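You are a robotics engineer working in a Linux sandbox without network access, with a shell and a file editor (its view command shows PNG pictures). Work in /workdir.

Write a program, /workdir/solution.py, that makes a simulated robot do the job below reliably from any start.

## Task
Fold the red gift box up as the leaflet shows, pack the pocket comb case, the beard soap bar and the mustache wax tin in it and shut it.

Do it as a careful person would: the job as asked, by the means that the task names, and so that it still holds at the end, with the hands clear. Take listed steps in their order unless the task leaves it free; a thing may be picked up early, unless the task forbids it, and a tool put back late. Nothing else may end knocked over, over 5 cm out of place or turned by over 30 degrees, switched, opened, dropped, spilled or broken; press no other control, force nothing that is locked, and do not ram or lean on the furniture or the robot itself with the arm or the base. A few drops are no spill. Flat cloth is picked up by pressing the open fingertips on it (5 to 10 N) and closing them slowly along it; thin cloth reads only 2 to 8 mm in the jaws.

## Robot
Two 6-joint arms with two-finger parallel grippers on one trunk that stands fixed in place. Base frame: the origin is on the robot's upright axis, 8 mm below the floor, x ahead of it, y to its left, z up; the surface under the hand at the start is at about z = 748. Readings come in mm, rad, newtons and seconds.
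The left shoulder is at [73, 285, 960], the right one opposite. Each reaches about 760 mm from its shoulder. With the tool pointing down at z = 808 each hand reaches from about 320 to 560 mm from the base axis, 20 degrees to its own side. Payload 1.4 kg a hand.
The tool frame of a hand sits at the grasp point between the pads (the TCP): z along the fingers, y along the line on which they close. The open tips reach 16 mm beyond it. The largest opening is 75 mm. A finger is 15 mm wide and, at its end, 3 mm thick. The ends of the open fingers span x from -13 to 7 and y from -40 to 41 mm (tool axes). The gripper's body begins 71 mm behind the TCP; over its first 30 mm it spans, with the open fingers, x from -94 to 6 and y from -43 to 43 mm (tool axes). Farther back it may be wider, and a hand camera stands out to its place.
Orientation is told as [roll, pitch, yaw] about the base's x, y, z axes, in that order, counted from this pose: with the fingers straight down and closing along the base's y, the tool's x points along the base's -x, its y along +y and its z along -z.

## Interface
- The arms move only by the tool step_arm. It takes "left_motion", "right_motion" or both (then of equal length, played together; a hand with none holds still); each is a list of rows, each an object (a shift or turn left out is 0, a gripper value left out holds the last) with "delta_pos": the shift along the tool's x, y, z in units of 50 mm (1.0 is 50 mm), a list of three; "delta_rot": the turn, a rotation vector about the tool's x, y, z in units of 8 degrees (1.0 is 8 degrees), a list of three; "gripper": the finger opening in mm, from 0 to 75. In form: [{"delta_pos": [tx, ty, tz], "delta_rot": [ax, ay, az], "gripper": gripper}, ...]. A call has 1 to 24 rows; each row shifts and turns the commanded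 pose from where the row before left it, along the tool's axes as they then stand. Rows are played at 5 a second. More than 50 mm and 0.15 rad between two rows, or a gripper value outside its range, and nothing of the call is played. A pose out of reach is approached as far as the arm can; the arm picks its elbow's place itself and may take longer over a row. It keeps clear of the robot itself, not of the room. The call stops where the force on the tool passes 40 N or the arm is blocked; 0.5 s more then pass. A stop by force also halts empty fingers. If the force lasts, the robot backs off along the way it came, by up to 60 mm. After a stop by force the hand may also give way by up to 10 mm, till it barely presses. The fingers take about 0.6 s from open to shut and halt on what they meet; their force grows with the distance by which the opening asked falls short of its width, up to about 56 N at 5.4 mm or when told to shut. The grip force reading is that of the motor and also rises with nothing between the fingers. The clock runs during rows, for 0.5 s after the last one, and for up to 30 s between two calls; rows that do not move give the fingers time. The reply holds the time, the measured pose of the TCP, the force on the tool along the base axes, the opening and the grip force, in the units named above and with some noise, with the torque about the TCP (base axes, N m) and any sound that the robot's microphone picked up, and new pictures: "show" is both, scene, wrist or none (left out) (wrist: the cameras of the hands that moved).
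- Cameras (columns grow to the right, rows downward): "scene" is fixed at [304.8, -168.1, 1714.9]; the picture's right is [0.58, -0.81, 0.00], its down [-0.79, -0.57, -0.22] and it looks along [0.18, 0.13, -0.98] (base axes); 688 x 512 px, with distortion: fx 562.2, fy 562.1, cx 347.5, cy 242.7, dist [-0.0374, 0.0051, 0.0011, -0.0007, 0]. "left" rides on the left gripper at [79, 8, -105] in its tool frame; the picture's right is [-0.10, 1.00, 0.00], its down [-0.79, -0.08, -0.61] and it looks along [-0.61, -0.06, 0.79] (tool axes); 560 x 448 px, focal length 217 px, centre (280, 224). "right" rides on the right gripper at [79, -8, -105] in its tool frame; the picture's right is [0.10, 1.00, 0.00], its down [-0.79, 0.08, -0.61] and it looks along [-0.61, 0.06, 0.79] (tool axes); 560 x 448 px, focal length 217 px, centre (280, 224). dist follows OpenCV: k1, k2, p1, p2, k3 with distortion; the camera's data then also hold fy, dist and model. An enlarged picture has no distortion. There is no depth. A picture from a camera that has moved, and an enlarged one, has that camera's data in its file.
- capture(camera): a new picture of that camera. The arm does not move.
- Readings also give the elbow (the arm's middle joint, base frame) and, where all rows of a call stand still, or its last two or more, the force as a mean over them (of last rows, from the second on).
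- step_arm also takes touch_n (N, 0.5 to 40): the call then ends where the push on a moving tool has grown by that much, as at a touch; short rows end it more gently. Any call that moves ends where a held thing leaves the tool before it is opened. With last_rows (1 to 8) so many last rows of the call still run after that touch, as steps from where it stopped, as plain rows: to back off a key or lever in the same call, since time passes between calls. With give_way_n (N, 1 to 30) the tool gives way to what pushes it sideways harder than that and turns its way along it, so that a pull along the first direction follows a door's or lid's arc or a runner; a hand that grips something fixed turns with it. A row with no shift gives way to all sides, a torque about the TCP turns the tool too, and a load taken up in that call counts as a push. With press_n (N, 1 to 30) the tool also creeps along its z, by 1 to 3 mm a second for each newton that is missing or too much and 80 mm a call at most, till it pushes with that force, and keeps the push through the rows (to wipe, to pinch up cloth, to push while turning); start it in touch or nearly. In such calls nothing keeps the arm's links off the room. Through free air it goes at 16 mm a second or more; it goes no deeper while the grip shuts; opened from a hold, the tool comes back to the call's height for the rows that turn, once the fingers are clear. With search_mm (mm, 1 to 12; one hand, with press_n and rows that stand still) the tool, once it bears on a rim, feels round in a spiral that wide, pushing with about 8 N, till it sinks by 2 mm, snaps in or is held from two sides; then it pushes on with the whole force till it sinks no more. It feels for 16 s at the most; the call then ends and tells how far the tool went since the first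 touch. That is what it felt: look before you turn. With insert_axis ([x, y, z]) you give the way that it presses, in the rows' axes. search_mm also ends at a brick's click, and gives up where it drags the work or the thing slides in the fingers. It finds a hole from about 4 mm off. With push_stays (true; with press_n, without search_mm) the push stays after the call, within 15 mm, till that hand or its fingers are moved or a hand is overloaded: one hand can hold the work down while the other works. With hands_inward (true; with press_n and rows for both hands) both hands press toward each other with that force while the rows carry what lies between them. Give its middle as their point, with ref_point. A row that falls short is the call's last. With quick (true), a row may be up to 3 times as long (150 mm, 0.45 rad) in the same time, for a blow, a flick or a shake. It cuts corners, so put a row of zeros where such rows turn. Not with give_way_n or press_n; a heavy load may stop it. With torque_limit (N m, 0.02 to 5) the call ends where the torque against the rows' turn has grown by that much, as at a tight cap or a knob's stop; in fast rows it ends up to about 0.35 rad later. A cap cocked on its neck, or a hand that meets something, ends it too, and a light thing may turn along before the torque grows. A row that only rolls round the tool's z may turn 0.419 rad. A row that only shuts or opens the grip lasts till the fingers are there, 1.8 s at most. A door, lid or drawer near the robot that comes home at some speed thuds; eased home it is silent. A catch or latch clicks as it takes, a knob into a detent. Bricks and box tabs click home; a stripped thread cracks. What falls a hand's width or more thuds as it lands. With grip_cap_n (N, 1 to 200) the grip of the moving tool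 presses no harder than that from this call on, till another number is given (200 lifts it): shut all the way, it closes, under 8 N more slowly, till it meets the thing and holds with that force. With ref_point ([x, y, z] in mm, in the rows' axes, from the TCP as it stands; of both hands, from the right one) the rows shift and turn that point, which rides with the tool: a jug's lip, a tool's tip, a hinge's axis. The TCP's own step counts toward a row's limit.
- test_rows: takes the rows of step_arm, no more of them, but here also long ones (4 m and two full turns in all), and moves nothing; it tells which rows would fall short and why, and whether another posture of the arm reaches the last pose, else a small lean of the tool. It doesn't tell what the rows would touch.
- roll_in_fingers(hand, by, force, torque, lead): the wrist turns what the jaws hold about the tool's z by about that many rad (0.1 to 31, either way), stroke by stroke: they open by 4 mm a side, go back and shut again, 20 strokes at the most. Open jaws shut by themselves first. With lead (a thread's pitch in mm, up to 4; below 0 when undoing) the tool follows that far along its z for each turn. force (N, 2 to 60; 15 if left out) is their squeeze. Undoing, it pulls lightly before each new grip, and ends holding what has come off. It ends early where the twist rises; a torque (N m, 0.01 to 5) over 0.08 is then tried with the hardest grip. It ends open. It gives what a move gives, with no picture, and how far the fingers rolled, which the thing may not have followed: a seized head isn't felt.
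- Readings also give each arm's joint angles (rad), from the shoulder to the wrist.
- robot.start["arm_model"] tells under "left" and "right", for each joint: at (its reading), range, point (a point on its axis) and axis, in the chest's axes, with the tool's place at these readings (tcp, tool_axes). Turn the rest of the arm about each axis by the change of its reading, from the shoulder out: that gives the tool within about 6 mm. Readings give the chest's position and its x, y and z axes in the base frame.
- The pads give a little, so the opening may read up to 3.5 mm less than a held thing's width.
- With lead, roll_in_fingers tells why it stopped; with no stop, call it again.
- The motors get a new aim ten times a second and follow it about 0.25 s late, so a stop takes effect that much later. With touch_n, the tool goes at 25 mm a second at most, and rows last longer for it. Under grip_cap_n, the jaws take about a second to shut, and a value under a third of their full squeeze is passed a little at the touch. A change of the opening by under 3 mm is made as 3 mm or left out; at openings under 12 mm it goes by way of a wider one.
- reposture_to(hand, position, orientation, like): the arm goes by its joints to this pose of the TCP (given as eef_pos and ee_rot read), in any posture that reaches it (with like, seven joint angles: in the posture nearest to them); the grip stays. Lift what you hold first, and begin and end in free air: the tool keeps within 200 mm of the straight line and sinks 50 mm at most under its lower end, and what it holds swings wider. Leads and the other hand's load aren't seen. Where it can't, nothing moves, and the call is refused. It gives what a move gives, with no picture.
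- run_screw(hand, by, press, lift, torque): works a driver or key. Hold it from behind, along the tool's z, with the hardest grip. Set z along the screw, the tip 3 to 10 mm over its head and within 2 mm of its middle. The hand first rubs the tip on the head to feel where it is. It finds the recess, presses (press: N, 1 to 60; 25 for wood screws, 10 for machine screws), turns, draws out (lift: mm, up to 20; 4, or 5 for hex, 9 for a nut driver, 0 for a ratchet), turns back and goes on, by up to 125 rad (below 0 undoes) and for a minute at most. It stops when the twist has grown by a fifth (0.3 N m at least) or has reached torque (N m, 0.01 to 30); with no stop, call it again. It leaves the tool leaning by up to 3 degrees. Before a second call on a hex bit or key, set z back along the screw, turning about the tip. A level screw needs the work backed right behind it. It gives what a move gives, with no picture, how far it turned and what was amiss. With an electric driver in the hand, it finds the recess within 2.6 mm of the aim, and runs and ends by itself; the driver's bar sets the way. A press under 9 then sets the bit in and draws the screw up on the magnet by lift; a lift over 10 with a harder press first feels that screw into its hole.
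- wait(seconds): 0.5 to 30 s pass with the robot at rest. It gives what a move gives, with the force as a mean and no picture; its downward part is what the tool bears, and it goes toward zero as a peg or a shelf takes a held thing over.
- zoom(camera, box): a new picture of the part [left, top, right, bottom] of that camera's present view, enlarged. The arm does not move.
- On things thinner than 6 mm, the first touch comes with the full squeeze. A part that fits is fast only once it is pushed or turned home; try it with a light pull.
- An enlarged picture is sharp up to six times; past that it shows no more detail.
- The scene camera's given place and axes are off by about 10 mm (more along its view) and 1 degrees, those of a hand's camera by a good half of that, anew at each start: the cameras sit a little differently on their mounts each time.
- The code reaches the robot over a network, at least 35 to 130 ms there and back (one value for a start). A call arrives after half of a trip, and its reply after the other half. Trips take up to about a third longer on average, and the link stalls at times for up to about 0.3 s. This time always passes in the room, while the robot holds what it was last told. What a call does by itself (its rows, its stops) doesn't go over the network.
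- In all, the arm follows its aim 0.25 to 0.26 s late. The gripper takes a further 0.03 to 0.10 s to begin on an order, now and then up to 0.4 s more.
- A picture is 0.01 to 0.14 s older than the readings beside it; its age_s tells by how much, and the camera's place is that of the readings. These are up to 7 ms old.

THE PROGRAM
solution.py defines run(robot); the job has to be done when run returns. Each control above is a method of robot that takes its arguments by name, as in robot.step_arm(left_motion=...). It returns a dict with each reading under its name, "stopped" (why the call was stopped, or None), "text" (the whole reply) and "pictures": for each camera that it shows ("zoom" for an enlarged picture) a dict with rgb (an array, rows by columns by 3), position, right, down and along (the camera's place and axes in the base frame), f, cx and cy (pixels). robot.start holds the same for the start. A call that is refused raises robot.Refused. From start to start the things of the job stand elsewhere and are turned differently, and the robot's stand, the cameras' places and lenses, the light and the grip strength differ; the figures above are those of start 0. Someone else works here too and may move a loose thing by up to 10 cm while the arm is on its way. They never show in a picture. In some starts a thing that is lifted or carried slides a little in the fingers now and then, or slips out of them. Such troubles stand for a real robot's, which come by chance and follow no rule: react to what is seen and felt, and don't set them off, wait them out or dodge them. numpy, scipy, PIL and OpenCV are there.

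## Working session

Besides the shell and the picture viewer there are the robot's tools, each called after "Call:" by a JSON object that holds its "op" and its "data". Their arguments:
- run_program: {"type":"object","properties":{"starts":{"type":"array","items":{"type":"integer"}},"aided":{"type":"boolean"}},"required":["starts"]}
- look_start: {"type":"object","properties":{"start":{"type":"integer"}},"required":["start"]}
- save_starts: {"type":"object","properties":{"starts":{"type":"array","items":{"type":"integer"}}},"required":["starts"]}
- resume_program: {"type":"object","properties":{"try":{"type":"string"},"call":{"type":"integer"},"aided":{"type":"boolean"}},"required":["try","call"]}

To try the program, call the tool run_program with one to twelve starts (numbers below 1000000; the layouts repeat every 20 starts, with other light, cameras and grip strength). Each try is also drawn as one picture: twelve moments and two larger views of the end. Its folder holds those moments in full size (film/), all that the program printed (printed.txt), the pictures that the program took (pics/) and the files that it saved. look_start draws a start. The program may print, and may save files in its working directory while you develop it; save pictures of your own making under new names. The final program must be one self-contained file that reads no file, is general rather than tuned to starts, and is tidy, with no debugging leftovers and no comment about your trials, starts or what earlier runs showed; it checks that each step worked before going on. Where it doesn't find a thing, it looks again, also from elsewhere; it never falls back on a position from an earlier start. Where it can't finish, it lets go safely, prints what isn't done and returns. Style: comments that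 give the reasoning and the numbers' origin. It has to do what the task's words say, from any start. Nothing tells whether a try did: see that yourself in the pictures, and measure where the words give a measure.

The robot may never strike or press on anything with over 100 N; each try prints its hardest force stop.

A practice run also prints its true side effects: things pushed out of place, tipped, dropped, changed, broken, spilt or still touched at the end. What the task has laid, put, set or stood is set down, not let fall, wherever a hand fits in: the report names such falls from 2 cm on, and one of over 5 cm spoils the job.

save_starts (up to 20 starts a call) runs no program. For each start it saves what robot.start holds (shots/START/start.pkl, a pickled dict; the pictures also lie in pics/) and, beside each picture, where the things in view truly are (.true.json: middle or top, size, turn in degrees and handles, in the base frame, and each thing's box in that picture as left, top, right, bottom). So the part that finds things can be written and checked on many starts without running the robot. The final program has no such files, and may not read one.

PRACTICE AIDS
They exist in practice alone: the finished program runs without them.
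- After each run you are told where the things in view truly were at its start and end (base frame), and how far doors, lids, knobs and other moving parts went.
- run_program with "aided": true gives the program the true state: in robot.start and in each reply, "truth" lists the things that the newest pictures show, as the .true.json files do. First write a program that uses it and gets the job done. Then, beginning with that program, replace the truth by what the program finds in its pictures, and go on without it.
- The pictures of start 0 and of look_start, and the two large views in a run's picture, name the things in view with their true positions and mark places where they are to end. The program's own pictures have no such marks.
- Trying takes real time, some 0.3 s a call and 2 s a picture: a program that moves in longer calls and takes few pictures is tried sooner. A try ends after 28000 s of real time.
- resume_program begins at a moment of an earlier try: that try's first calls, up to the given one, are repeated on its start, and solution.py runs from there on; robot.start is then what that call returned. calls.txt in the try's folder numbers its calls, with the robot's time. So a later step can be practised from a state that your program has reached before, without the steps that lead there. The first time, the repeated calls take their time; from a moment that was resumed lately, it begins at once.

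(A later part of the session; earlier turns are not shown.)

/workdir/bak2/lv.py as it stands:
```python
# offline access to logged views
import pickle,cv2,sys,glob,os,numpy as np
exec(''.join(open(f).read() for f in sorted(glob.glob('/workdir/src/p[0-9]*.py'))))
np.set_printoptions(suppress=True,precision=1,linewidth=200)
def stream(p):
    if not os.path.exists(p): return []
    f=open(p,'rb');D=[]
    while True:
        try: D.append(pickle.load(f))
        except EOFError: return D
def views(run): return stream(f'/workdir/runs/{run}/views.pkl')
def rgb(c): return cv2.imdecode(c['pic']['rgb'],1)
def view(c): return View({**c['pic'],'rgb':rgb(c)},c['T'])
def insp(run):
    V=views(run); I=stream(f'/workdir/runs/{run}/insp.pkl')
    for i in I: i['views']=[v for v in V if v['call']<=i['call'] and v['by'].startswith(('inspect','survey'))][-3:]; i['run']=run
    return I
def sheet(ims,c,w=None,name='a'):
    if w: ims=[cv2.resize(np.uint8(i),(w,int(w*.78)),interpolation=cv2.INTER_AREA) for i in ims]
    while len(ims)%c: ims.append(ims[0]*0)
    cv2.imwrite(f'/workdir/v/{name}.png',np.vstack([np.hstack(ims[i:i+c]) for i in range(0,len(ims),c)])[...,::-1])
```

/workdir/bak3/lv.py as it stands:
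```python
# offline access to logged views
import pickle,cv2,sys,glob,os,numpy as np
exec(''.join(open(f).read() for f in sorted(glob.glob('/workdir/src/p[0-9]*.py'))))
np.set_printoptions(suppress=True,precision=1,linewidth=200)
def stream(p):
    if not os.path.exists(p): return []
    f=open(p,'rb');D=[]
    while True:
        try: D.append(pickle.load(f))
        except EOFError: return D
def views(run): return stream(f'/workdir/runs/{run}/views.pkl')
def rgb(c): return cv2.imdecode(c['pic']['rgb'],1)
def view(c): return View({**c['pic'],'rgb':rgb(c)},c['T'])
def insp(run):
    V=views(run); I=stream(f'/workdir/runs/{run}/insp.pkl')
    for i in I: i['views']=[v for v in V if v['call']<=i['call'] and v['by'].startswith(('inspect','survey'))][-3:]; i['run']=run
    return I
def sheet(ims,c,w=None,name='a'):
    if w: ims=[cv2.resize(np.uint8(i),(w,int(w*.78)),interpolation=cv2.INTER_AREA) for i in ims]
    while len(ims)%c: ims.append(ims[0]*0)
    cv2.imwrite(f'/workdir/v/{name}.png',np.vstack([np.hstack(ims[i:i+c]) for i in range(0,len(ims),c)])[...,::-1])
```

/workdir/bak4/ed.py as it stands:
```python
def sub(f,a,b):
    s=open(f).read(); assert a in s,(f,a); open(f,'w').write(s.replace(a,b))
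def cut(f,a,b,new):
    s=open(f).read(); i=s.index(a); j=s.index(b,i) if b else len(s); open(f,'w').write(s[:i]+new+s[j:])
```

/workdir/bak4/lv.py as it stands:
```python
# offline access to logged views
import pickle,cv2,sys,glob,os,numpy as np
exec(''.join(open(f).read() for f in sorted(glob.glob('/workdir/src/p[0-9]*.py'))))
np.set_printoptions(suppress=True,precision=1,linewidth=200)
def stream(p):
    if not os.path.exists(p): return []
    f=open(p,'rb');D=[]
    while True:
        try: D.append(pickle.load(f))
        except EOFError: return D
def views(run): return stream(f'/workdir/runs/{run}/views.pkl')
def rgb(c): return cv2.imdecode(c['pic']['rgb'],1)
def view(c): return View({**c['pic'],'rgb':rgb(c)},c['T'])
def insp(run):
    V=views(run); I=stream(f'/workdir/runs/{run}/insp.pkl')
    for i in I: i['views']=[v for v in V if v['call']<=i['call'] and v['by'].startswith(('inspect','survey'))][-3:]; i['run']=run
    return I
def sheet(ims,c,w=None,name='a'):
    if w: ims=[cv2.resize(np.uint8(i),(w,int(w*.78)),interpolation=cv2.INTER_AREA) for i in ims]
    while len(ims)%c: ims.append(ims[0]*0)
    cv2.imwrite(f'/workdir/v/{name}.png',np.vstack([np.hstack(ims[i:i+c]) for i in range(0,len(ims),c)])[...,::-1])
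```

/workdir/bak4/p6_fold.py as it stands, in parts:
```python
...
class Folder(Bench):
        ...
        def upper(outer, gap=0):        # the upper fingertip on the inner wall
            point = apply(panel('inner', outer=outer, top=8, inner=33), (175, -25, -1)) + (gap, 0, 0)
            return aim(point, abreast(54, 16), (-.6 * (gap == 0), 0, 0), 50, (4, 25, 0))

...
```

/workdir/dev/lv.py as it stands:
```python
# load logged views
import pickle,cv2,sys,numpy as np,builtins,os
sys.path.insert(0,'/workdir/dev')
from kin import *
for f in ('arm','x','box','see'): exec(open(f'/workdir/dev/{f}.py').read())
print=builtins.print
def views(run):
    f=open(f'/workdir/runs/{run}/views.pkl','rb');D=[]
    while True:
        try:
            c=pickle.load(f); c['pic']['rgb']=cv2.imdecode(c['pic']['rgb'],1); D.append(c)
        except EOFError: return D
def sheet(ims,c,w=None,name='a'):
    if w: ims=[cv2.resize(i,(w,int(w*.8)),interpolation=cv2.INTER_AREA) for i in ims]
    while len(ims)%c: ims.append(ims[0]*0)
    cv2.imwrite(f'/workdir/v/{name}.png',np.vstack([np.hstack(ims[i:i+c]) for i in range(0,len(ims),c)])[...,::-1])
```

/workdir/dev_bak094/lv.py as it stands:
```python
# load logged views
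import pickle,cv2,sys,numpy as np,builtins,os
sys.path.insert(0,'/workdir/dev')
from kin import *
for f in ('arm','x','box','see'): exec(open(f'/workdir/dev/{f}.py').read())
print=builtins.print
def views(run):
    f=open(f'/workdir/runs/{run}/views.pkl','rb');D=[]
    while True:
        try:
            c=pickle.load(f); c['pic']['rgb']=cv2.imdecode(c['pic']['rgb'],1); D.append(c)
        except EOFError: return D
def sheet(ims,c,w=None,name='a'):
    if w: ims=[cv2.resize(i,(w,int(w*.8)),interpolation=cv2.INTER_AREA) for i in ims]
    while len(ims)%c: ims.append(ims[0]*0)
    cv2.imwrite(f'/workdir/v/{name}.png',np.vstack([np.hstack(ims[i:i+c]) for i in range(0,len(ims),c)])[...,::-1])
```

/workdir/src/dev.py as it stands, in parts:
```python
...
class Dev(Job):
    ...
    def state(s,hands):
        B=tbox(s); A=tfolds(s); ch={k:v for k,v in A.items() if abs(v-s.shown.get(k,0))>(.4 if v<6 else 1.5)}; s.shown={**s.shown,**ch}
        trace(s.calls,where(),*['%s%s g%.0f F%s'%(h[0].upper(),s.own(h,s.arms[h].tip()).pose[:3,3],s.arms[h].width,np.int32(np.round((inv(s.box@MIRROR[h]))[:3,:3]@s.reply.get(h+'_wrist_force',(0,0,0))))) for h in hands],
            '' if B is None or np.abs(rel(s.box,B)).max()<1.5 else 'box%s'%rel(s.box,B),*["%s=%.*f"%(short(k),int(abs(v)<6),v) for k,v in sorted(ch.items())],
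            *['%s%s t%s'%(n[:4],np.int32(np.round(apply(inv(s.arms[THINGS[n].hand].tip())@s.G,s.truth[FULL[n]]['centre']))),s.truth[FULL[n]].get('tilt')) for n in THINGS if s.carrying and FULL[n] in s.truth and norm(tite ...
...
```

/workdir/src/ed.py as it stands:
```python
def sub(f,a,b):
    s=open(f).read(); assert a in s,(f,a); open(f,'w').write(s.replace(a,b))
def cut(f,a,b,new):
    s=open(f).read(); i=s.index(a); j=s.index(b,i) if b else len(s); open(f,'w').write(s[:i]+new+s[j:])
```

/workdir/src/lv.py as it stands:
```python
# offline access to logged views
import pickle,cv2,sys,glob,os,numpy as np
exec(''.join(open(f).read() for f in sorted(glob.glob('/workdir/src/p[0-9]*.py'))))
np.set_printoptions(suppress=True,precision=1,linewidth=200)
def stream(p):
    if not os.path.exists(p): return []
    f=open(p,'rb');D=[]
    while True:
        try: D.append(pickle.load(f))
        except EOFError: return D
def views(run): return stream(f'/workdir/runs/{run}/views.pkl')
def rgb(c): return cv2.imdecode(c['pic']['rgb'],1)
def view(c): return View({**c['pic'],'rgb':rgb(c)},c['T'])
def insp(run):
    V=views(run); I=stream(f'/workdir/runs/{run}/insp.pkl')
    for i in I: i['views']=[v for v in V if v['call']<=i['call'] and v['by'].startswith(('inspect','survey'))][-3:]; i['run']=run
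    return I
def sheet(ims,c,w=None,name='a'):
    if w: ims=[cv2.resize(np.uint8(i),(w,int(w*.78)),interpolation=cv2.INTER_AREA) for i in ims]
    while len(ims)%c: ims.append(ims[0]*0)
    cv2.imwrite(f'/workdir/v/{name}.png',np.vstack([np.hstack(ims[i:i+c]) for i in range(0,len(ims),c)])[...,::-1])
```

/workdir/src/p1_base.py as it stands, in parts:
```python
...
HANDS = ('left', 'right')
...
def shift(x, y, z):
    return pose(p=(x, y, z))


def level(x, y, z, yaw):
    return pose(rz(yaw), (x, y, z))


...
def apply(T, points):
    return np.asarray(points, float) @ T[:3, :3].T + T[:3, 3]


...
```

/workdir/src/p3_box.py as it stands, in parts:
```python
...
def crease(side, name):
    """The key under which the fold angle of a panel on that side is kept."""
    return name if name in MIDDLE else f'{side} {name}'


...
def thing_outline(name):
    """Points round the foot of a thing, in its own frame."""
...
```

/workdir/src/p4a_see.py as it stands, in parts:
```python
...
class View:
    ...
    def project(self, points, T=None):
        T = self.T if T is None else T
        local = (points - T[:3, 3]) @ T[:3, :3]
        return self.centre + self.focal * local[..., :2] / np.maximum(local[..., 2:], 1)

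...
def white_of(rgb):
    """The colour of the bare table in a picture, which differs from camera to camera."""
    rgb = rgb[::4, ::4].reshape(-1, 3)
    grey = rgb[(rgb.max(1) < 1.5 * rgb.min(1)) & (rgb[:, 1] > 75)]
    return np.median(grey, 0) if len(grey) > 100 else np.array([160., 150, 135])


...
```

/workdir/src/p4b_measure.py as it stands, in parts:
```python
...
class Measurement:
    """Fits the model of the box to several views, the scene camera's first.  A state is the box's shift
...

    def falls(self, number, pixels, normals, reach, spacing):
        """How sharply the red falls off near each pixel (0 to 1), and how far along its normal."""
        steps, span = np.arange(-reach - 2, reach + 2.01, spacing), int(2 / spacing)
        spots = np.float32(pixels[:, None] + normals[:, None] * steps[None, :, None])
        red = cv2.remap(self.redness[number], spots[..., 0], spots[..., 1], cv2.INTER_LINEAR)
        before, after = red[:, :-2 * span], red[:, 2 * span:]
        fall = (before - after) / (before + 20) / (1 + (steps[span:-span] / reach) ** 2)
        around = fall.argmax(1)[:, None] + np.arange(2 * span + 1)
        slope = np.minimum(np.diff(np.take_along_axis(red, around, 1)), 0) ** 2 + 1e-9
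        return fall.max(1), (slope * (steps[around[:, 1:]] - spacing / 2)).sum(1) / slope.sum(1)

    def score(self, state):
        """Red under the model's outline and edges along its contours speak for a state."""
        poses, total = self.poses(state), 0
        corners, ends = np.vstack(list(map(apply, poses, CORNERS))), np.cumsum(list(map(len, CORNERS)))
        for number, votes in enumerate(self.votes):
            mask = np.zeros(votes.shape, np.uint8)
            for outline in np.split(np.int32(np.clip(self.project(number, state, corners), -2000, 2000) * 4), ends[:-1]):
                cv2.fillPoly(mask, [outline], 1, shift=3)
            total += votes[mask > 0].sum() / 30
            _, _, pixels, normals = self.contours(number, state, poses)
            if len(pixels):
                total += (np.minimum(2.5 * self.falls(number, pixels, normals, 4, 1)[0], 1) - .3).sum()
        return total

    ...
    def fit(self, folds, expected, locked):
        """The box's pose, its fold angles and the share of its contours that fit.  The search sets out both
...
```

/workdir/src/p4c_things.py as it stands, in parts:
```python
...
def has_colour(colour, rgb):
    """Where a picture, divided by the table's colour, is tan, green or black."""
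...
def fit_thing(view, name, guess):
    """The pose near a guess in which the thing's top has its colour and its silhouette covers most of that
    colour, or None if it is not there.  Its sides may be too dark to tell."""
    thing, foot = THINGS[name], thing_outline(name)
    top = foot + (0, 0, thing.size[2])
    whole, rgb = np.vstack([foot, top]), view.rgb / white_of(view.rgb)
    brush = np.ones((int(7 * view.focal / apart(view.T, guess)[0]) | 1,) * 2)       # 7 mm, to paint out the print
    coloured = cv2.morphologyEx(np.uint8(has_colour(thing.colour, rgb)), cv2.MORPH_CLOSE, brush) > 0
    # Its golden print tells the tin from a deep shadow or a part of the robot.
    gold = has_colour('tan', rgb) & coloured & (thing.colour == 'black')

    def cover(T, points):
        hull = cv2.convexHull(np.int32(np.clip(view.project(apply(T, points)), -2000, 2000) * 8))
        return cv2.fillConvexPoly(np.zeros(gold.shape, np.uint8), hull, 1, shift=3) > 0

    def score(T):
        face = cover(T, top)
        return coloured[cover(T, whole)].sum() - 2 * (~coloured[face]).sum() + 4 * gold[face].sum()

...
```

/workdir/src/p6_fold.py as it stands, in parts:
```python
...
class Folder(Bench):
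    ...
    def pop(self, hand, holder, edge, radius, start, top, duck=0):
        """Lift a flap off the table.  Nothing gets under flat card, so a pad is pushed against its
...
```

```bash
cd /workdir/runs; for s in 28 ; do echo "== $s"; sed -n '/-- fold_left_side/,$p' 117_start$s/trace.txt | grep -E "stroke:7|raise_side|crease_ridge|roll_side" | cut -c1-125 | head -30; done; echo == 35;  sed -n '/-- fold_ears/,$p' 117_start35/trace.txt | grep -E "raise_side|crease_ridge|roll_side" | cut -c1-125 | head -24; grep -h "^[0-9]* \(raise_side\|crease_ridge\)" 117_start*/trace.txt | grep -c .
```

```text
== 28
587 stroke:7 box[-0.4 -2.   0.4]
596 stroke:7 box[-0.4 -2.   0.4]
612 raise_side:14 R[259.    1.8  38.8] g70 F[1 0 0] box[-0.6 -1.8  0.7]
617 raise_side:15 R[246.4   1.6  14.6] g70 F[-1  0 -1] box[-0.6 -1.8  0.7]
619 raise_side:17 R[83.4 -2.9 59.4] g70 F[ 0 -1  2] box[-0.5 -2.1  0.5] Ri=23 Ro=79 Rt=60
620 raise_side:18 box[-0.5 -2.1  0.5]
621 raise_side:19 R[199.4  -1.9  76.6] g70 F[ 0  1 -1] box[-0.5 -2.   0.5] Ri=12 Ro=43 Rt=34
627 raise_side r Ri=31(12) Ro=44 Rt=16(34)
636 crease_ridge:9 R[163.4  -5.6  69.7] g0 F[1 1 0] 
641 crease_ridge:10 R[145.   -5.6  71.9] g0 F[ 0 -1  0] 
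642 crease_ridge:11 R[77.6 -7.2 84.8] g0 F[0 1 1]  Ro=80 Rt=41
643 crease_ridge:12 R[62.9 -8.3 60.8] g0 F[ 1 -1  3]  Ri=21 Ro=84 Rt=79
644 crease_ridge:16 R[62.3 -7.6 58.6] g0 F[2 0 8]  Ri=12 Rt=88
645 crease_ridge:16 R[62.3 -8.  57.8] g0 F[ 1  0 13] 
646 crease_ridge:16 R[62.3 -8.  57.1] g0 F[ 1 -1 19] 
647 crease_ridge:16 R[62.8 -9.8 55.1] g0 F[ 2  0 25]  Rt=90
648 crease_ridge:17 
650 crease_ridge:18 R[144.9  -5.9  72.5] g0 F[-1  0 -1]  Ro=46 Rt=53
656 crease_ridge r Ri=10 Ro=49 Rt=52
665 roll_side:19 R[129.5  -4.2  78.2] g66 F[0 0 1] 
670 roll_side:20 R[103.   -4.7  53.3] g66 F[-1  1  0]  Ri=14 Ro=40 Rt=68
671 roll_side:21 R[77.1 -1.7 53.5] g66 F[ 4 -1  0]  Ri=12 Ro=65 Rt=54
672 roll_side:23 R[79.2  0.7 43.5] g55 F[2 1 0]  Ri=91 Ro=61 Rt=-5.4
673 roll_side:23 R[71.3  0.7 40.9] g55 F[3 0 2]  Ro=72
674 roll_side:23 R[74.8  1.5 35. ] g55 F[ 2 -2  4] box[-1.7  1.1  1.4] Rt=5.9
675 roll_side:23 R[84.3  1.7 29.1] g55 F[ 4 -2  4] box[-1.7  1.1  1.4] Ro=62 Rt=19
676 roll_side:24 R[86.2  2.1 26.2] g55 F[ 5 -2  9] box[-1.7  1.1  1.4] Rbe=123 Rfe=117 Ro=64 Rt=24
677 roll_side:26 R[84.6  1.1 25.8] g56 F[ 1 -2  6] box[-1.7  1.1  1.4] Rbe=120
678 roll_side:26 R[85.3  1.6 26.2] g56 F[ 0 -1  5] box[-1.7  1.1  1.4] Rbe=113 Rfe=115
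679 roll_side:26 R[86.3  2.1 26. ] g56 F[0 0 5] box[-1.7  1.1  1.4] Rbe=110 Rfe=112
== 35
681 raise_side:14 L[254.3  -1.1  37.3] g70 F[0 0 2] 
686 raise_side:15 L[244.    1.9  15. ] g70 F[ 1  1 -1] 
688 raise_side:17 L[81.6 -4.2 57.4] g70 F[ 1 -1  2]  Li=71 Lo=79 Lt=16
689 raise_side:18 
690 raise_side:19 L[195.3  -3.6  75.8] g70 F[-1  0  0]  Li=40 Lo=43 Lt=5.4
696 raise_side l Li=40 Lo=44 Lt=6
707 crease_ridge:9 L[159.9  -4.6  74. ] g0 F[2 0 0] 
712 crease_ridge:10 L[142.3  -7.6  72.3] g0 F[ 0 -1  2] 
713 crease_ridge:11 L[77.7 -6.3 85.7] g0 F[ 1 -1  2]  Li=49 Lo=79 Lt=8
714 crease_ridge:12 L[60.5 -9.3 63.4] g0 F[-1 -1  1]  Li=80 Lo=89 Lt=14
715 crease_ridge:16 L[58.7 -9.3 61.4] g0 F[ 1  0 10]  Li=78
716 crease_ridge:16 L[58.9 -9.2 60.6] g0 F[ 1 -2 15]  Lt=17
717 crease_ridge:16 L[57.9 -9.5 58.6] g0 F[-1  1 18]  Li=52 Lt=46
718 crease_ridge:16 L[ 57.1 -11.1  56.3] g0 F[-1  0 23]  Lfe=101 Li=36 Lt=58
719 crease_ridge:17  Li=34 Lt=60
721 crease_ridge:18 L[141.4  -5.6  75.5] g0 F[-1  0 -1]  Lfe=99 Li=43 Lo=50 Lt=34
727 crease_ridge l Li=28(43) Lo=50 Lt=47(34)
738 roll_side:19 L[127.   -7.8  76.8] g66 F[0 1 1] 
743 roll_side:20 L[101.8  -6.2  53.4] g66 F[ 0  0 -1]  Li=53 Lo=52 Lt=41
744 roll_side:21 L[65.3 -4.4 57.2] g66 F[ 1  0 -1]  Li=44 Lo=90 Lt=34
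745 roll_side:23 L[67.5 -3.3 47.5] g51 F[0 0 0]  Lbe=96 Li=55 Lt=42
746 roll_side:23 L[69.2 -1.8 41.2] g44 F[ 1 -1  1]  Lfe=89 Li=73 Lo=87 Lt=45
747 roll_side:23 L[70.8 -0.4 33.6] g34 F[ 1 -1  1]  Lfe=93 Li=90 Lo=91
748 roll_side:23 L[73.   0.7 30.1] g29 F[ 2 -2  2]  f=78 Li=102 Lt=43
278
```

```bash
cd /workdir/src; cat > st.py <<'EOF'
# true folds after given actions:  python3 st.py 117 "raise_side crease_ridge" "outer top inner back front"
from lv import *
for r in sorted(glob.glob(f'/workdir/runs/{sys.argv[1]}_*')):
    o=[]
    for i in stream(r+'/insp.pkl'):
        t=i['tag'].split()
        if t and t[0] in sys.argv[2].split():
            h={'l':'left','r':'right'}.get(t[-1],'right'); o.append(t[0][0]+t[0].split('_')[-1][0]+t[-1].upper()+':'+'/'.join('%.0f'%i['tfolds'].get(crease(h,k),np.nan) for k in sys.argv[3].split()))
    print(r.split('start')[-1],*o)
EOF
OMP_NUM_THREADS=1 python3 st.py 117 "raise_side crease_ridge" "outer top inner back front"
```

```text
20 rsL:48/11/28/89/87 crL:50/50/31/89/87 rsR:42/35/12/88/87 crR:46/54/12/88/88
21
23 rsL:46/11/29/89/88 crL:50/54/32/89/88 rsR:45/32/11/89/88 crR:52/56/12/89/88
25 rsL:44/22/19/89/88 crL:51/56/19/89/88 rsR:46/25/17/89/88 crR:51/57/17/89/88
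28 rsL:46/8/34/89/87 crL:50/52/38/89/87 rsR:43/34/12/89/87 crR:46/53/12/89/88
30 rsL:46/18/22/89/87 crL:50/54/22/89/87 rsR:39/41/10/88/87
31 rsL:46/8/32/89/88 crL:50/53/37/89/88 rsR:44/19/26/89/88 crR:50/57/27/89/88
33 rsL:47/10/30/90/87 crL:50/53/33/90/87 rsR:47/24/17/90/87 crR:51/56/17/90/88
35 rsL:43/5/40/88/76 crL:50/34/43/88/77
36 rsL:48/10/28/89/87 crL:51/53/32/89/87 rsR:43/31/15/89/87 crR:50/52/15/89/88
```

```bash
cd /workdir/runs; sed -n '/-- lift_front_wall/,/-- fold_ears/p' 117_start35/o.txt | cut -c1-110; sed -n '/^770 roll/,$p' 117_start35/trace.txt | cut -c1-125 | tail -17; for s in 25 23; do echo == $s; grep "fold_tuck:" 117_start$s/trace.txt | cut -c1-110 | sed -n 2,9p; done; cd ../src;  OMP_NUM_THREADS=1 python3 st.py 117 "fold_tuck lower_lid tuck_in" "tuck lid wing" | grep :
```

```text
-- lift_front_wall 443
463 stand_back r mv[ 0 -8 -2] b=87 Rbe=-3
485 stand_front r f=92 Lfe=-6(-21) Rfe=-13
-- stand_long_walls 485
509 fold_back_ear r b=77 Lfe=-6(-21) Rbe=94
533 fold_front_ear r Lfe=-2(-21) Rfe=95
556 fold_back_ear l Lbe=96 Lfe=-2(-21)
584 fold_front_ear l mv[  0 -11   3] f=76 Lfe=101
610 drag
629 stand_back r mv[ 0 -4  0] b=88
-- fold_ears 629
790 roll_side:26 L[65.7  0.4 31.2] g53 F[-1 -1  6] box[ 1.2  2.8 -1.1] Li=118 Lt=-2.5 Ro=0.1
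791 roll_side:26 L[66.1  1.  30.8] g53 F[-1 -1  4] box[ 1.2  2.8 -1.1] Lfe=117
792 roll_side:26 L[66.2  1.2 30.6] g53 F[-2  0  4] box[ 1.2  2.8 -1.1]
793 roll_side:27 L[66.6  1.7 29.7] g52 F[-1 -1  3] box[ 1.2  3.2 -1.3] Lfe=112 Li=119 Lo=84 Ro=-0.4
794 roll_side:28 L[66.9  1.8 29.7] g52 F[-2 -1  3] box[ 1.2  3.6 -1.3] Lt=-1.6
795 roll_side:30 L[66.3  3.5 21.1] g51 F[-2  1  7] box[ 1.2  3.6 -1.3] Lfe=109 Li=116 Lt=2.7 Ro=0.1
796 roll_side:30 L[68.1 -1.1  8.8] g51 F[-4  2  3] box[ 1.2  3.4 -1.3] Lbe=93 Lfe=104 Lo=82 Lt=5.1 Ri=4.3 Ro=-5.2 Rt=-0.4
797 roll_side:32 L[64.8 -4.2 12.9] g56 F[3 0 0] box[ 1.   2.8 -1.1] Lfe=99 Li=76 Lo=84 Lt=4.1 Ri=3.1 Ro=-2.1 Rt=-1.2
798 roll_side:33 L[53.  -8.9 94.6] g70 F[ 0  0 -2] box[ 5.2  2.9 -1.1] Lo=64 Ri=9 Ro=0.6 Rt=4.3
803 hold_wall:5 L[73.3  0.8 68.5] g56 F[0 4 0] box[35.8  9.  -3.3] Li=102 Lo=27 Lt=-16 Ri=52 Ro=-74 Rt=14
804 bear_down:1 L[74.2 -0.5 55.4] g56 F[2 1 0] box[34.1  9.  -3.3] Lo=31 Ri=50 Ro=-74
805 bear_down:4 L[80.1 -3.8 28.3] g56 F[2 4 3] box[26.8  7.2 -2.4] b=86 Lt=-6 l=0.6 Ri=43 Ro=-68 Rt=10
806 withdraw:6 L[222.6 -22.  108.7] g56 F[-1  0 -1] box[-112.5   -1.8    1.1] Li=94 Lo=1.7 Lt=-8 Ri=23 Ro=-14 Rt=2.9
807 withdraw:6 R[222.4  -8.9 106.1] g70 F[ 0  0 -1] box[-111.9   -1.     0.9] l=0.1
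814 roll_side l err[-11.6 216.1  60.1] sh0.11 Li=26(101) Lo=48(35) Lt=54(-0)
FAILED 814 Failure('the box cannot be made out any more') ['fold_left_side:1970', 'fold_side:1965', 'until:1882', 'inspect:20
real 1582 s
== 25
1040 fold_tuck:17 R[  1.9  63.9 168.2] g3 F[ 1 -2  1]  l=-4.3 tk=88
1041 fold_tuck:18  Lt=96
1042 fold_tuck:19 R[ -3.7   1.7 231.9] g0 F[ 0 -2 -1]  l=1.5 tk=51
1044 fold_tuck:23 R[  0.6  31.6 204.6] g0 F[-1  1  0] 
1045 fold_tuck:25 R[  4.6  14.4 172.1] g0 F[-1  2  2]  l=5.3 tk=80
1046 fold_tuck:25 R[  4.2  23.8 154.5] g0 F[1 0 7]  tk=114
1047 fold_tuck:26 
1048 fold_tuck:28 R[ -1.6  19.5 204.4] g0 F[ 0  0 -1]  l=1.6 tk=68
== 23
  !! 1031 fold_tuck:17 stopped in row 10 (right hand): the held thing left the tool
1032 fold_tuck:17 R[  0.4  64.1 168.6] g4 F[ 2 -1  2]  Li=89 Lt=92 l=-5.3 tk=89
1033 fold_tuck:18 
1034 fold_tuck:19 R[ -2.5   1.8 233.4] g0 F[1 1 0]  l=1.1 tk=52
1039 fold_tuck:23 R[  1.3  33.5 206.5] g0 F[ 0 -2 -1] 
1040 fold_tuck:25 R[  3.6  13.6 173.5] g0 F[-3  1  1]  l=4.8 tk=80
1041 fold_tuck:25 R[  3.7  19.8 144.3] g0 F[ 0 -1  1]  l=5.3 tk=128
1042 fold_tuck:26 
23 ftR:nan/1/95 llR:nan/48/95 tiR:nan/69/95
25 ftR:nan/1/95 ftR:nan/2/95 ftR:nan/1/95
31 ftR:nan/0/96 llR:nan/48/96 tiR:nan/68/96
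36 ftR:nan/1/99 ftR:nan/1/99 ftR:nan/0/99
```

```bash
cd /workdir/src; cat > e.py <<'EOF'
from lv import *
I=[i for i in insp('117_start21') if i['call']==467][0]
ims=[rgb(c) for c in I['views']]
V=[c for c in views('117_start33') if c['by'].startswith('pick')]
ims.append(rgb(V[-1])); print(V[-1]['call'])
sheet(ims,2,500)
EOF
OMP_NUM_THREADS=1 python3 e.py
```

```text
993
```

View /workdir/v/a.png

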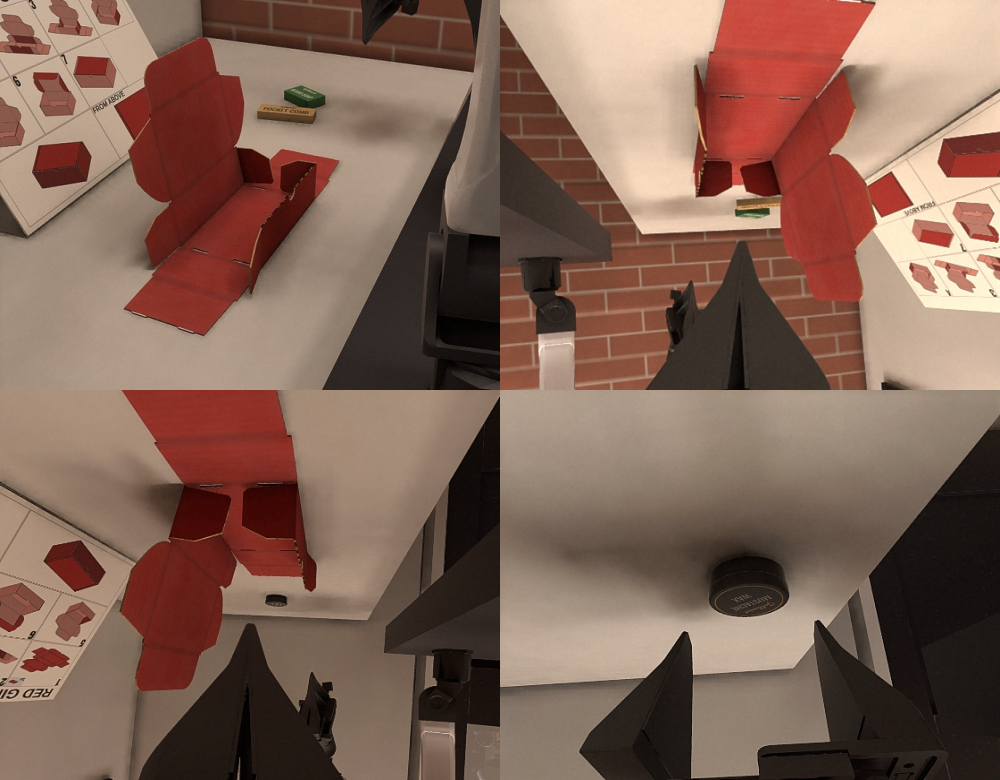

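```bash
cd /workdir/src; cat tm.py tt.py; cat > e.py <<'EOF'
from lv import *
I=[i for i in insp('117_start21') if i['call']==467][0]
V=[view(c) for c in I['views']]
m=Measurement(V,I['box']); print({k:round(v) for k,v in I['folds'].items()})
for a in range(20,111,10):
    st=m.state({**I['folds'],'right front_ear':a})
    o=[]
    for k in range(3):
        mk=Measurement([V[k]],I['box']); o.append(mk.score(st[:-4]))
    print(a,round(m.score(st),1),np.array(o))
c=[c for c in views('117_start33') if c['by'].startswith('pick')][-1]; v=view(c); t=c['truth']['mustache wax tin']; T=c['G']@level(*t['centre'][:2],t['foot_top_z'][0],0)
w=white_of(v.rgb); r=v.rgb/w; print(w)
px=np.int32(v.project(apply(T,(0,0,10)))); sl=np.s_[px[1]-70:px[1]+70,px[0]-90:px[0]+90]
sheet([np.clip(r*400,0,255)[sl],np.dstack([has_colour('black',r)*255,has_colour('tan',r)*255,r[...,0]*0])[sl]],2,400)
EOF
OMP_NUM_THREADS=1 python3 e.py
```

```text
# offline test of the measurement: python3 tm.py run[,run] [indices to draw]
from lv import *
import time,multiprocessing as mp
cv2.setNumThreads(1)
def short(k): return ''.join({'left':'L','right':'R','front':'f','back':'b','lid':'l','tuck':'tk','front_ear':'fe','back_ear':'be','outer':'o','top':'t','inner':'i','wing':'w'}[w] for w in k.split())
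def draw(M,V,B,F):
    M=Measurement(M.views,B); st=np.r_[0,0,0,[F[k] for k in CREASES],0,0,0,0]; o=[]
    for n,v in enumerate(V):
        im=rgb(v)
        for p in M.contours(n,st,M.poses(st))[2]: cv2.circle(im,tuple(np.int32(p*8)),7,(0,255,255),-1,cv2.LINE_AA,3)
        o.append(im)
    return o
def one(i):
    t=time.process_time(); M=Measurement([view(v) for v in i['views']],i['box0']); ex=i['creases'] if isinstance(i['creases'],dict) else {k:i['folds0'][k] for k in i['creases']}
    L=i.get('locked')
    if L is None:
        L=[]
        if i['call']>760:
            L=[k for k in CREASES if k not in('lid','tuck') and ('wing' not in k or i['call']>911)]
            i['folds0']={**i['folds0'],**{k:95 if 'wing' in k else 90 for k in L}}
            if i['call']>935: i['folds0']['tuck']=min(i['folds0']['tuck'],78 if i['call']<1020 else 97)
    B,F,sh=M.fit(i['folds0'],ex,L); A=i['tfolds']; D=inv(i['tbox'] if i['tbox'] is not None else i['box'])@B
    return '%s %d %s %.1fs sh%.2f err%s '%(i['run'][4:],i['call'],i['tag'],time.process_time()-t,sh,np.r_[D[:2,3],yaw_of(D)])+' '.join('%s=%.0f(%.0f)'%(short(k),v,A.get(k,np.nan)) for k,v in F.items() if k in ex or abs(v-A.get(k,i['folds'][k]))>3),draw(M,i['views'],B,F)
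if __name__=='__main__':
    I=[i for r in sys.argv[1].split(',') for i in insp(r)]
    if len(sys.argv)>2: I=[i for i in I if i['call'] in map(int,sys.argv[2:])]
    with mp.Pool(2) as p: R=p.map(one,I,1)
    for r in R: print(r[0])
    if len(sys.argv)>2: sheet([im for r in R for im in r[1]],3,620)
from lv import *
import time
FULL={'comb case':'pocket comb case','soap bar':'beard soap bar','wax tin':'mustache wax tin'}
for r in sys.argv[1].split(','):
  for c in views(r):
    if not c['by'].startswith(('pick','find:5')): continue
    v=view(c); o=[];t0=time.process_time()
    for n in THINGS:
        t=c['truth'].get(FULL[n]); T=None if t is None else c['G']@level(*t['centre'][:2],t['foot_top_z'][0],t['yaw'])
        for g in ([T@shift(2,2,0)] if T is not None and norm(v.project(T[:3,3])-v.rgb.shape[1::-1]*np.array(.5))<70 else []):
            p=g if c['by']=='_find:1' else fit_thing(v,n,g)
            if p is not None: o.append(n[:4]+(str(p[:2,3]) if T is None else str(np.r_[(p-T)[:2,3],0 if n=='wax tin' else (yaw_of(inv(T)@p)+90)%180-90])))
            else: o.append(n[:4]+'-')
    print(c['call'],c['by'],*o,'%.1f'%(time.process_time()-t0))
{'front': 87, 'back': 79, 'lid': 0, 'tuck': 2, 'left front_ear': -13, 'right front_ear': 40, 'left back_ear': -5, 'right back_ear': 93, 'left outer': -1, 'right outer': -2, 'left top': 0, 'right top': 3, 'left inner': 3, 'right inner': 2, 'left wing': 1, 'right wing': 1}
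20 1108.2 [434.3 341.4 332.5]
30 1112.5 [434.3 345.9 332.3]
40 1114.5 [434.9 347.9 331.7]
50 1117.3 [437.8 348.  331.5]
60 1115.8 [435.2 348.4 332.2]
70 1115.4 [433.8 348.4 333.2]
80 1115.7 [432.2 347.5 336. ]
90 1116.1 [432.9 347.3 336. ]
100 1114.6 [432.8 346.5 335.4]
110 1112.4 [433.3 345.7 333.3]
[146.  128.5 112.7]
```

View /workdir/v/a.png

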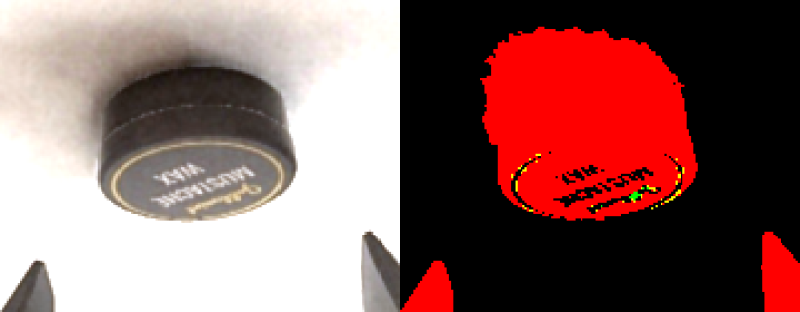

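```bash
cd /workdir/src; cat > ev.py <<'EOF'
# refit all logged inspections: python3 ev.py "117_*" [logged]
from lv import *
import multiprocessing as mp
cv2.setNumThreads(1)
def one(r):
    out=[]
    for i in insp(r):
        if i['tbox'] is None or norm((i['tbox']-i['box0'])[:2,3])>60 or i['tag'].startswith(('put','roll','pack')): continue
        if sys.argv[2:]: B,F,sh=i['box'],i['folds'],1
        else: B,F,sh=Measurement([view(v) for v in i['views']],i['box0']).fit(i['folds0'],i['creases'],i['locked'])
        A=dict(i['tfolds']); F=dict(F)
        for h in HANDS:
            for D in A,F:
                if h+' top' in D and h+' inner' in D: D[h+' inner']+=D.pop(h+' top')
                else: D.pop(h+' top',0); D.pop(h+' inner',0)
        out+=[(r[-2:],i['call'],k,F[k],A[k],k in i['creases'],sh) for k in F if k in A and k not in i['locked']]
    return out
if __name__=='__main__':
    with mp.Pool(2) as p: R=sum(p.map(one,[r.split('/')[-1] for r in sorted(glob.glob('/workdir/runs/'+sys.argv[1]))],1),[])
    for e in True,False:
        d=np.array([abs(x[3]-x[4]) for x in R if x[5]==e]); print(e,len(d),'>3',(d>3).sum(),'>6',(d>6).sum(),'>12',(d>12).sum())
    print('minshare',min(x[6] for x in R),*['%s@%d %s %.0f(%.0f);'%x[:5] for x in R if abs(x[3]-x[4])>(5 if x[5] else 22)][:25])
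EOF
export OMP_NUM_THREADS=1; python3 ev.py "117_*" l
cat > e.py <<'EOF'
from ed import *
sub('p4b_measure.py','''    def falls(self, number, pixels, normals, reach, spacing):
        """How sharply the red falls off near each pixel (0 to 1), and how far along its normal."""''','''    def falls(self, number, pixels, normals, reach, spacing, shaded=0):
        """How sharply the red falls off near each pixel (0 to 1), and how far along its normal.
        Where a shaded face stands before a lit one the red rises instead; that counts by `shaded`."""''')
sub('p4b_measure.py','''        fall = (before - after) / (before + 20) / (1 + (steps[span:-span] / reach) ** 2)''','''        rise = shaded * (after - before) / (after + 20) * (red[:, :1] > 20)
        fall = np.maximum((before - after) / (before + 20), rise) / (1 + (steps[span:-span] / reach) ** 2)''')
sub('p4b_measure.py','self.falls(number, pixels, normals, 4, 1)[0]','self.falls(number, pixels, normals, 4, 1, .8)[0]')
EOF
python3 e.py; time python3 ev.py "117_*"
```

```text
True 258 >3 23 >6 5 >12 4
False 2297 >3 350 >6 88 >12 8
minshare 1 20@486 right front_ear -1(93); 20@760 right inner 36(31); 21@467 right front_ear 40(92); 21@493 right front_ear 50(94); 21@520 right front_ear 40(94); 30@869 right inner 37(31); 31@812 right inner 78(84); 33@691 right inner 38(33); 33@743 right outer 57(51);
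True 258 >3 24 >6 3 >12 0
False 2297 >3 350 >6 92 >12 7
minshare 0.6708229426433915 20@760 right inner 36(31); 25@1028 right wing 100(95); 30@869 right inner 38(31); 31@687 left inner 84(90); 31@812 right inner 78(84); 33@691 right inner 38(33); 33@743 right outer 57(51);
real	1m13.456s
user	2m20.072s
sys	0m0.598s
```

```bash
cd /workdir/src; export OMP_NUM_THREADS=1; cat > e.py <<'EOF'
from lv import *
mg=[]
for r in sorted(glob.glob('/workdir/runs/11[17]_*')):
  for I in insp(r.split('/')[-1]):
    if I['tag'].startswith(('fold_front','fold_back')):
        k=list(I['creases'])[0]; m=Measurement([view(c) for c in I['views']],I['box']); t=I['tfolds'].get(k,93)
        S={a:m.score(m.state({**I['folds'],k:a})) for a in list(range(-15,76,5))+[t]}
        mg.append((round(S[t]-max(v for a,v in S.items() if a!=t),1),r[-2:],k))
print(sorted(mg)[:8])
EOF
python3 e.py; cat > tt.py <<'EOF'
from lv import *
R=[]
for r in sorted(glob.glob('/workdir/runs/'+sys.argv[1])):
  for c in views(r.split('/')[-1]):
    if not c['by'].startswith(('pick','find:5','find:10')): continue
    for n,N in {'comb case':'pocket comb case','soap bar':'beard soap bar','wax tin':'mustache wax tin'}.items():
        t=c['truth'].get(N)
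        if t is None or n[0] not in sys.argv[2]: continue
        v=view(c); T=c['G']@level(*t['centre'][:2],t['foot_top_z'][0],t['yaw'])
        if norm(v.project(T[:3,3])-v.rgb.shape[1::-1]*np.array(.5))<70:
            p=fit_thing(v,n,T@shift(2,2,0)); R.append((99 if p is None else round(norm((p-T)[:2,3]),1),r[-11:],c['call'],c['cam'],n[0]))
for cam in 0,1:
    S=sorted(x for x in R if (x[3]=='scene')==cam); print(len(S),S[len(S)//2][0],S[int(len(S)*.9)][0],S[-9:])
EOF
python3 tt.py "11[17]_*" w; python3 - <<'EOF'
from ed import *
sub('p4c_things.py',"gold = has_colour('tan', rgb) & coloured & (thing.colour == 'black')","gold = (rgb[..., 1] > 1.14 * rgb[..., 2]) & (rgb[..., 1] > .25) & coloured & (thing.colour == 'black')")
EOF
python3 tt.py "11[17]_*" w
```

```text
[(np.float64(2.1), '21', 'right front_ear'), (np.float64(2.3), '21', 'right front_ear'), (np.float64(2.8), '21', 'right front_ear'), (np.float64(3.8), '20', 'right front_ear'), (np.float64(4.0), '20', 'right front_ear'), (np.float64(4.9), '30', 'right front_ear'), (np.float64(5.0), '27', 'right front_ear'), (np.float64(5.4), '33', 'left front_ear')]
45 3.0 99 [(np.float64(5.1), '117_start35', 104, 'left', 'w'), (np.float64(7.4), '117_start28', 58, 'left', 'w'), (np.float64(8.4), '111_start28', 51, 'left', 'w'), (99, '117_start33', 884, 'left', 'w'), (99, '117_start33', 906, 'left', 'w'), (99, '117_start33', 926, 'left', 'w'), (99, '117_start33', 950, 'left', 'w'), (99, '117_start33', 970, 'left', 'w'), (99, '117_start33', 993, 'left', 'w')]
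67 3.0 5.2 [(np.float64(4.7), '111_start27', 133, 'scene', 'w'), (np.float64(4.8), '111_start28', 69, 'scene', 'w'), (np.float64(5.2), '111_start36', 103, 'scene', 'w'), (np.float64(5.4), '117_start36', 110, 'scene', 'w'), (np.float64(5.4), '117_start36', 829, 'scene', 'w'), (np.float64(5.5), '117_start31', 142, 'scene', 'w'), (np.float64(5.5), '117_start31', 942, 'scene', 'w'), (np.float64(5.7), '111_start34', 113, 'scene', 'w'), (np.float64(6.2), '111_start31', 136, 'scene', 'w')]
45 2.6 7.3 [(np.float64(5.4), '117_start36', 88, 'left', 'w'), (np.float64(6.1), '117_start33', 970, 'left', 'w'), (np.float64(6.8), '117_start33', 993, 'left', 'w'), (np.float64(6.9), '117_start33', 950, 'left', 'w'), (np.float64(7.3), '117_start33', 906, 'left', 'w'), (np.float64(7.8), '117_start28', 58, 'left', 'w'), (np.float64(7.9), '117_start33', 884, 'left', 'w'), (np.float64(8.2), '117_start33', 926, 'left', 'w'), (np.float64(8.4), '111_start28', 51, 'left', 'w')]
67 3.0 5.2 [(np.float64(4.7), '111_start27', 133, 'scene', 'w'), (np.float64(4.8), '111_start28', 69, 'scene', 'w'), (np.float64(5.2), '111_start36', 103, 'scene', 'w'), (np.float64(5.4), '117_start36', 110, 'scene', 'w'), (np.float64(5.4), '117_start36', 829, 'scene', 'w'), (np.float64(5.5), '117_start31', 142, 'scene', 'w'), (np.float64(5.5), '117_start31', 942, 'scene', 'w'), (np.float64(5.7), '111_start34', 113, 'scene', 'w'), (np.float64(6.2), '111_start31', 136, 'scene', 'w')]
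```

```bash
cd /workdir/src; export OMP_NUM_THREADS=1; sed -i 's/round(norm((p-T)\[:2,3\]),1)/round(float(norm((p-T)[:2,3])),1)/; s/S\[-9:\]/[(x[0],x[1][-2:],x[2]) for x in S[-7:]]/' tt.py; python3 - <<'EOF'
from ed import *
sub('p4c_things.py',"""        return coloured[cover(T, whole)].sum() - 2""","""        return worth[cover(T, whole)].sum() - 2""")
sub('p4c_things.py',"""(thing.colour == 'black')

""","""(thing.colour == 'black')
    worth = coloured * (np.interp(rgb[..., 1], (.2, .35), (1, .1)) if thing.colour == 'black' else 1)

""")
EOF
python3 tt.py "11[17]_*" w;  cat > e.py <<'EOF'
from lv import *
ims=[]
for r,n in ('117_start33',884),('117_start28',58),('117_start36',88):
    c=[c for c in views(r) if c['call']==n][-1]; v=view(c); t=c['truth']['mustache wax tin']; T=c['G']@level(*t['centre'][:2],t['foot_top_z'][0],0)
    im=np.uint8(np.clip(v.rgb/white_of(v.rgb)*300,0,255)); P=fit_thing(v,'wax tin',T); f=thing_outline('wax tin')
    for X,col in (T,(0,255,0)),(P,(255,0,0)):
        for z in 0,18: cv2.polylines(im,[np.int32(v.project(apply(X,f+(0,0,z))))],True,col)
    px=np.int32(v.project(apply(T,(0,0,10)))); ims.append(im[px[1]-70:px[1]+70,px[0]-90:px[0]+90]); print((P-T)[:3,3],c['box'][2,3]-T[2,3])
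sheet(ims,3,330)
EOF
python3 e.py
```

```text
45 2.6 6.1 [(5.8, '33', 970), (6.1, '33', 884), (6.1, '33', 950), (6.3, '33', 906), (6.3, '33', 993), (7.0, '28', 58), (7.6, '28', 51)]
67 3.0 5.2 [(5.2, '36', 103), (5.4, '36', 110), (5.4, '36', 829), (5.5, '31', 142), (5.5, '31', 942), (5.7, '34', 113), (6.4, '31', 136)]
[ 2. -6.  0.] 0.0
[3.  6.4 0. ] 0.0
[1.  3.4 0. ] 0.0
```

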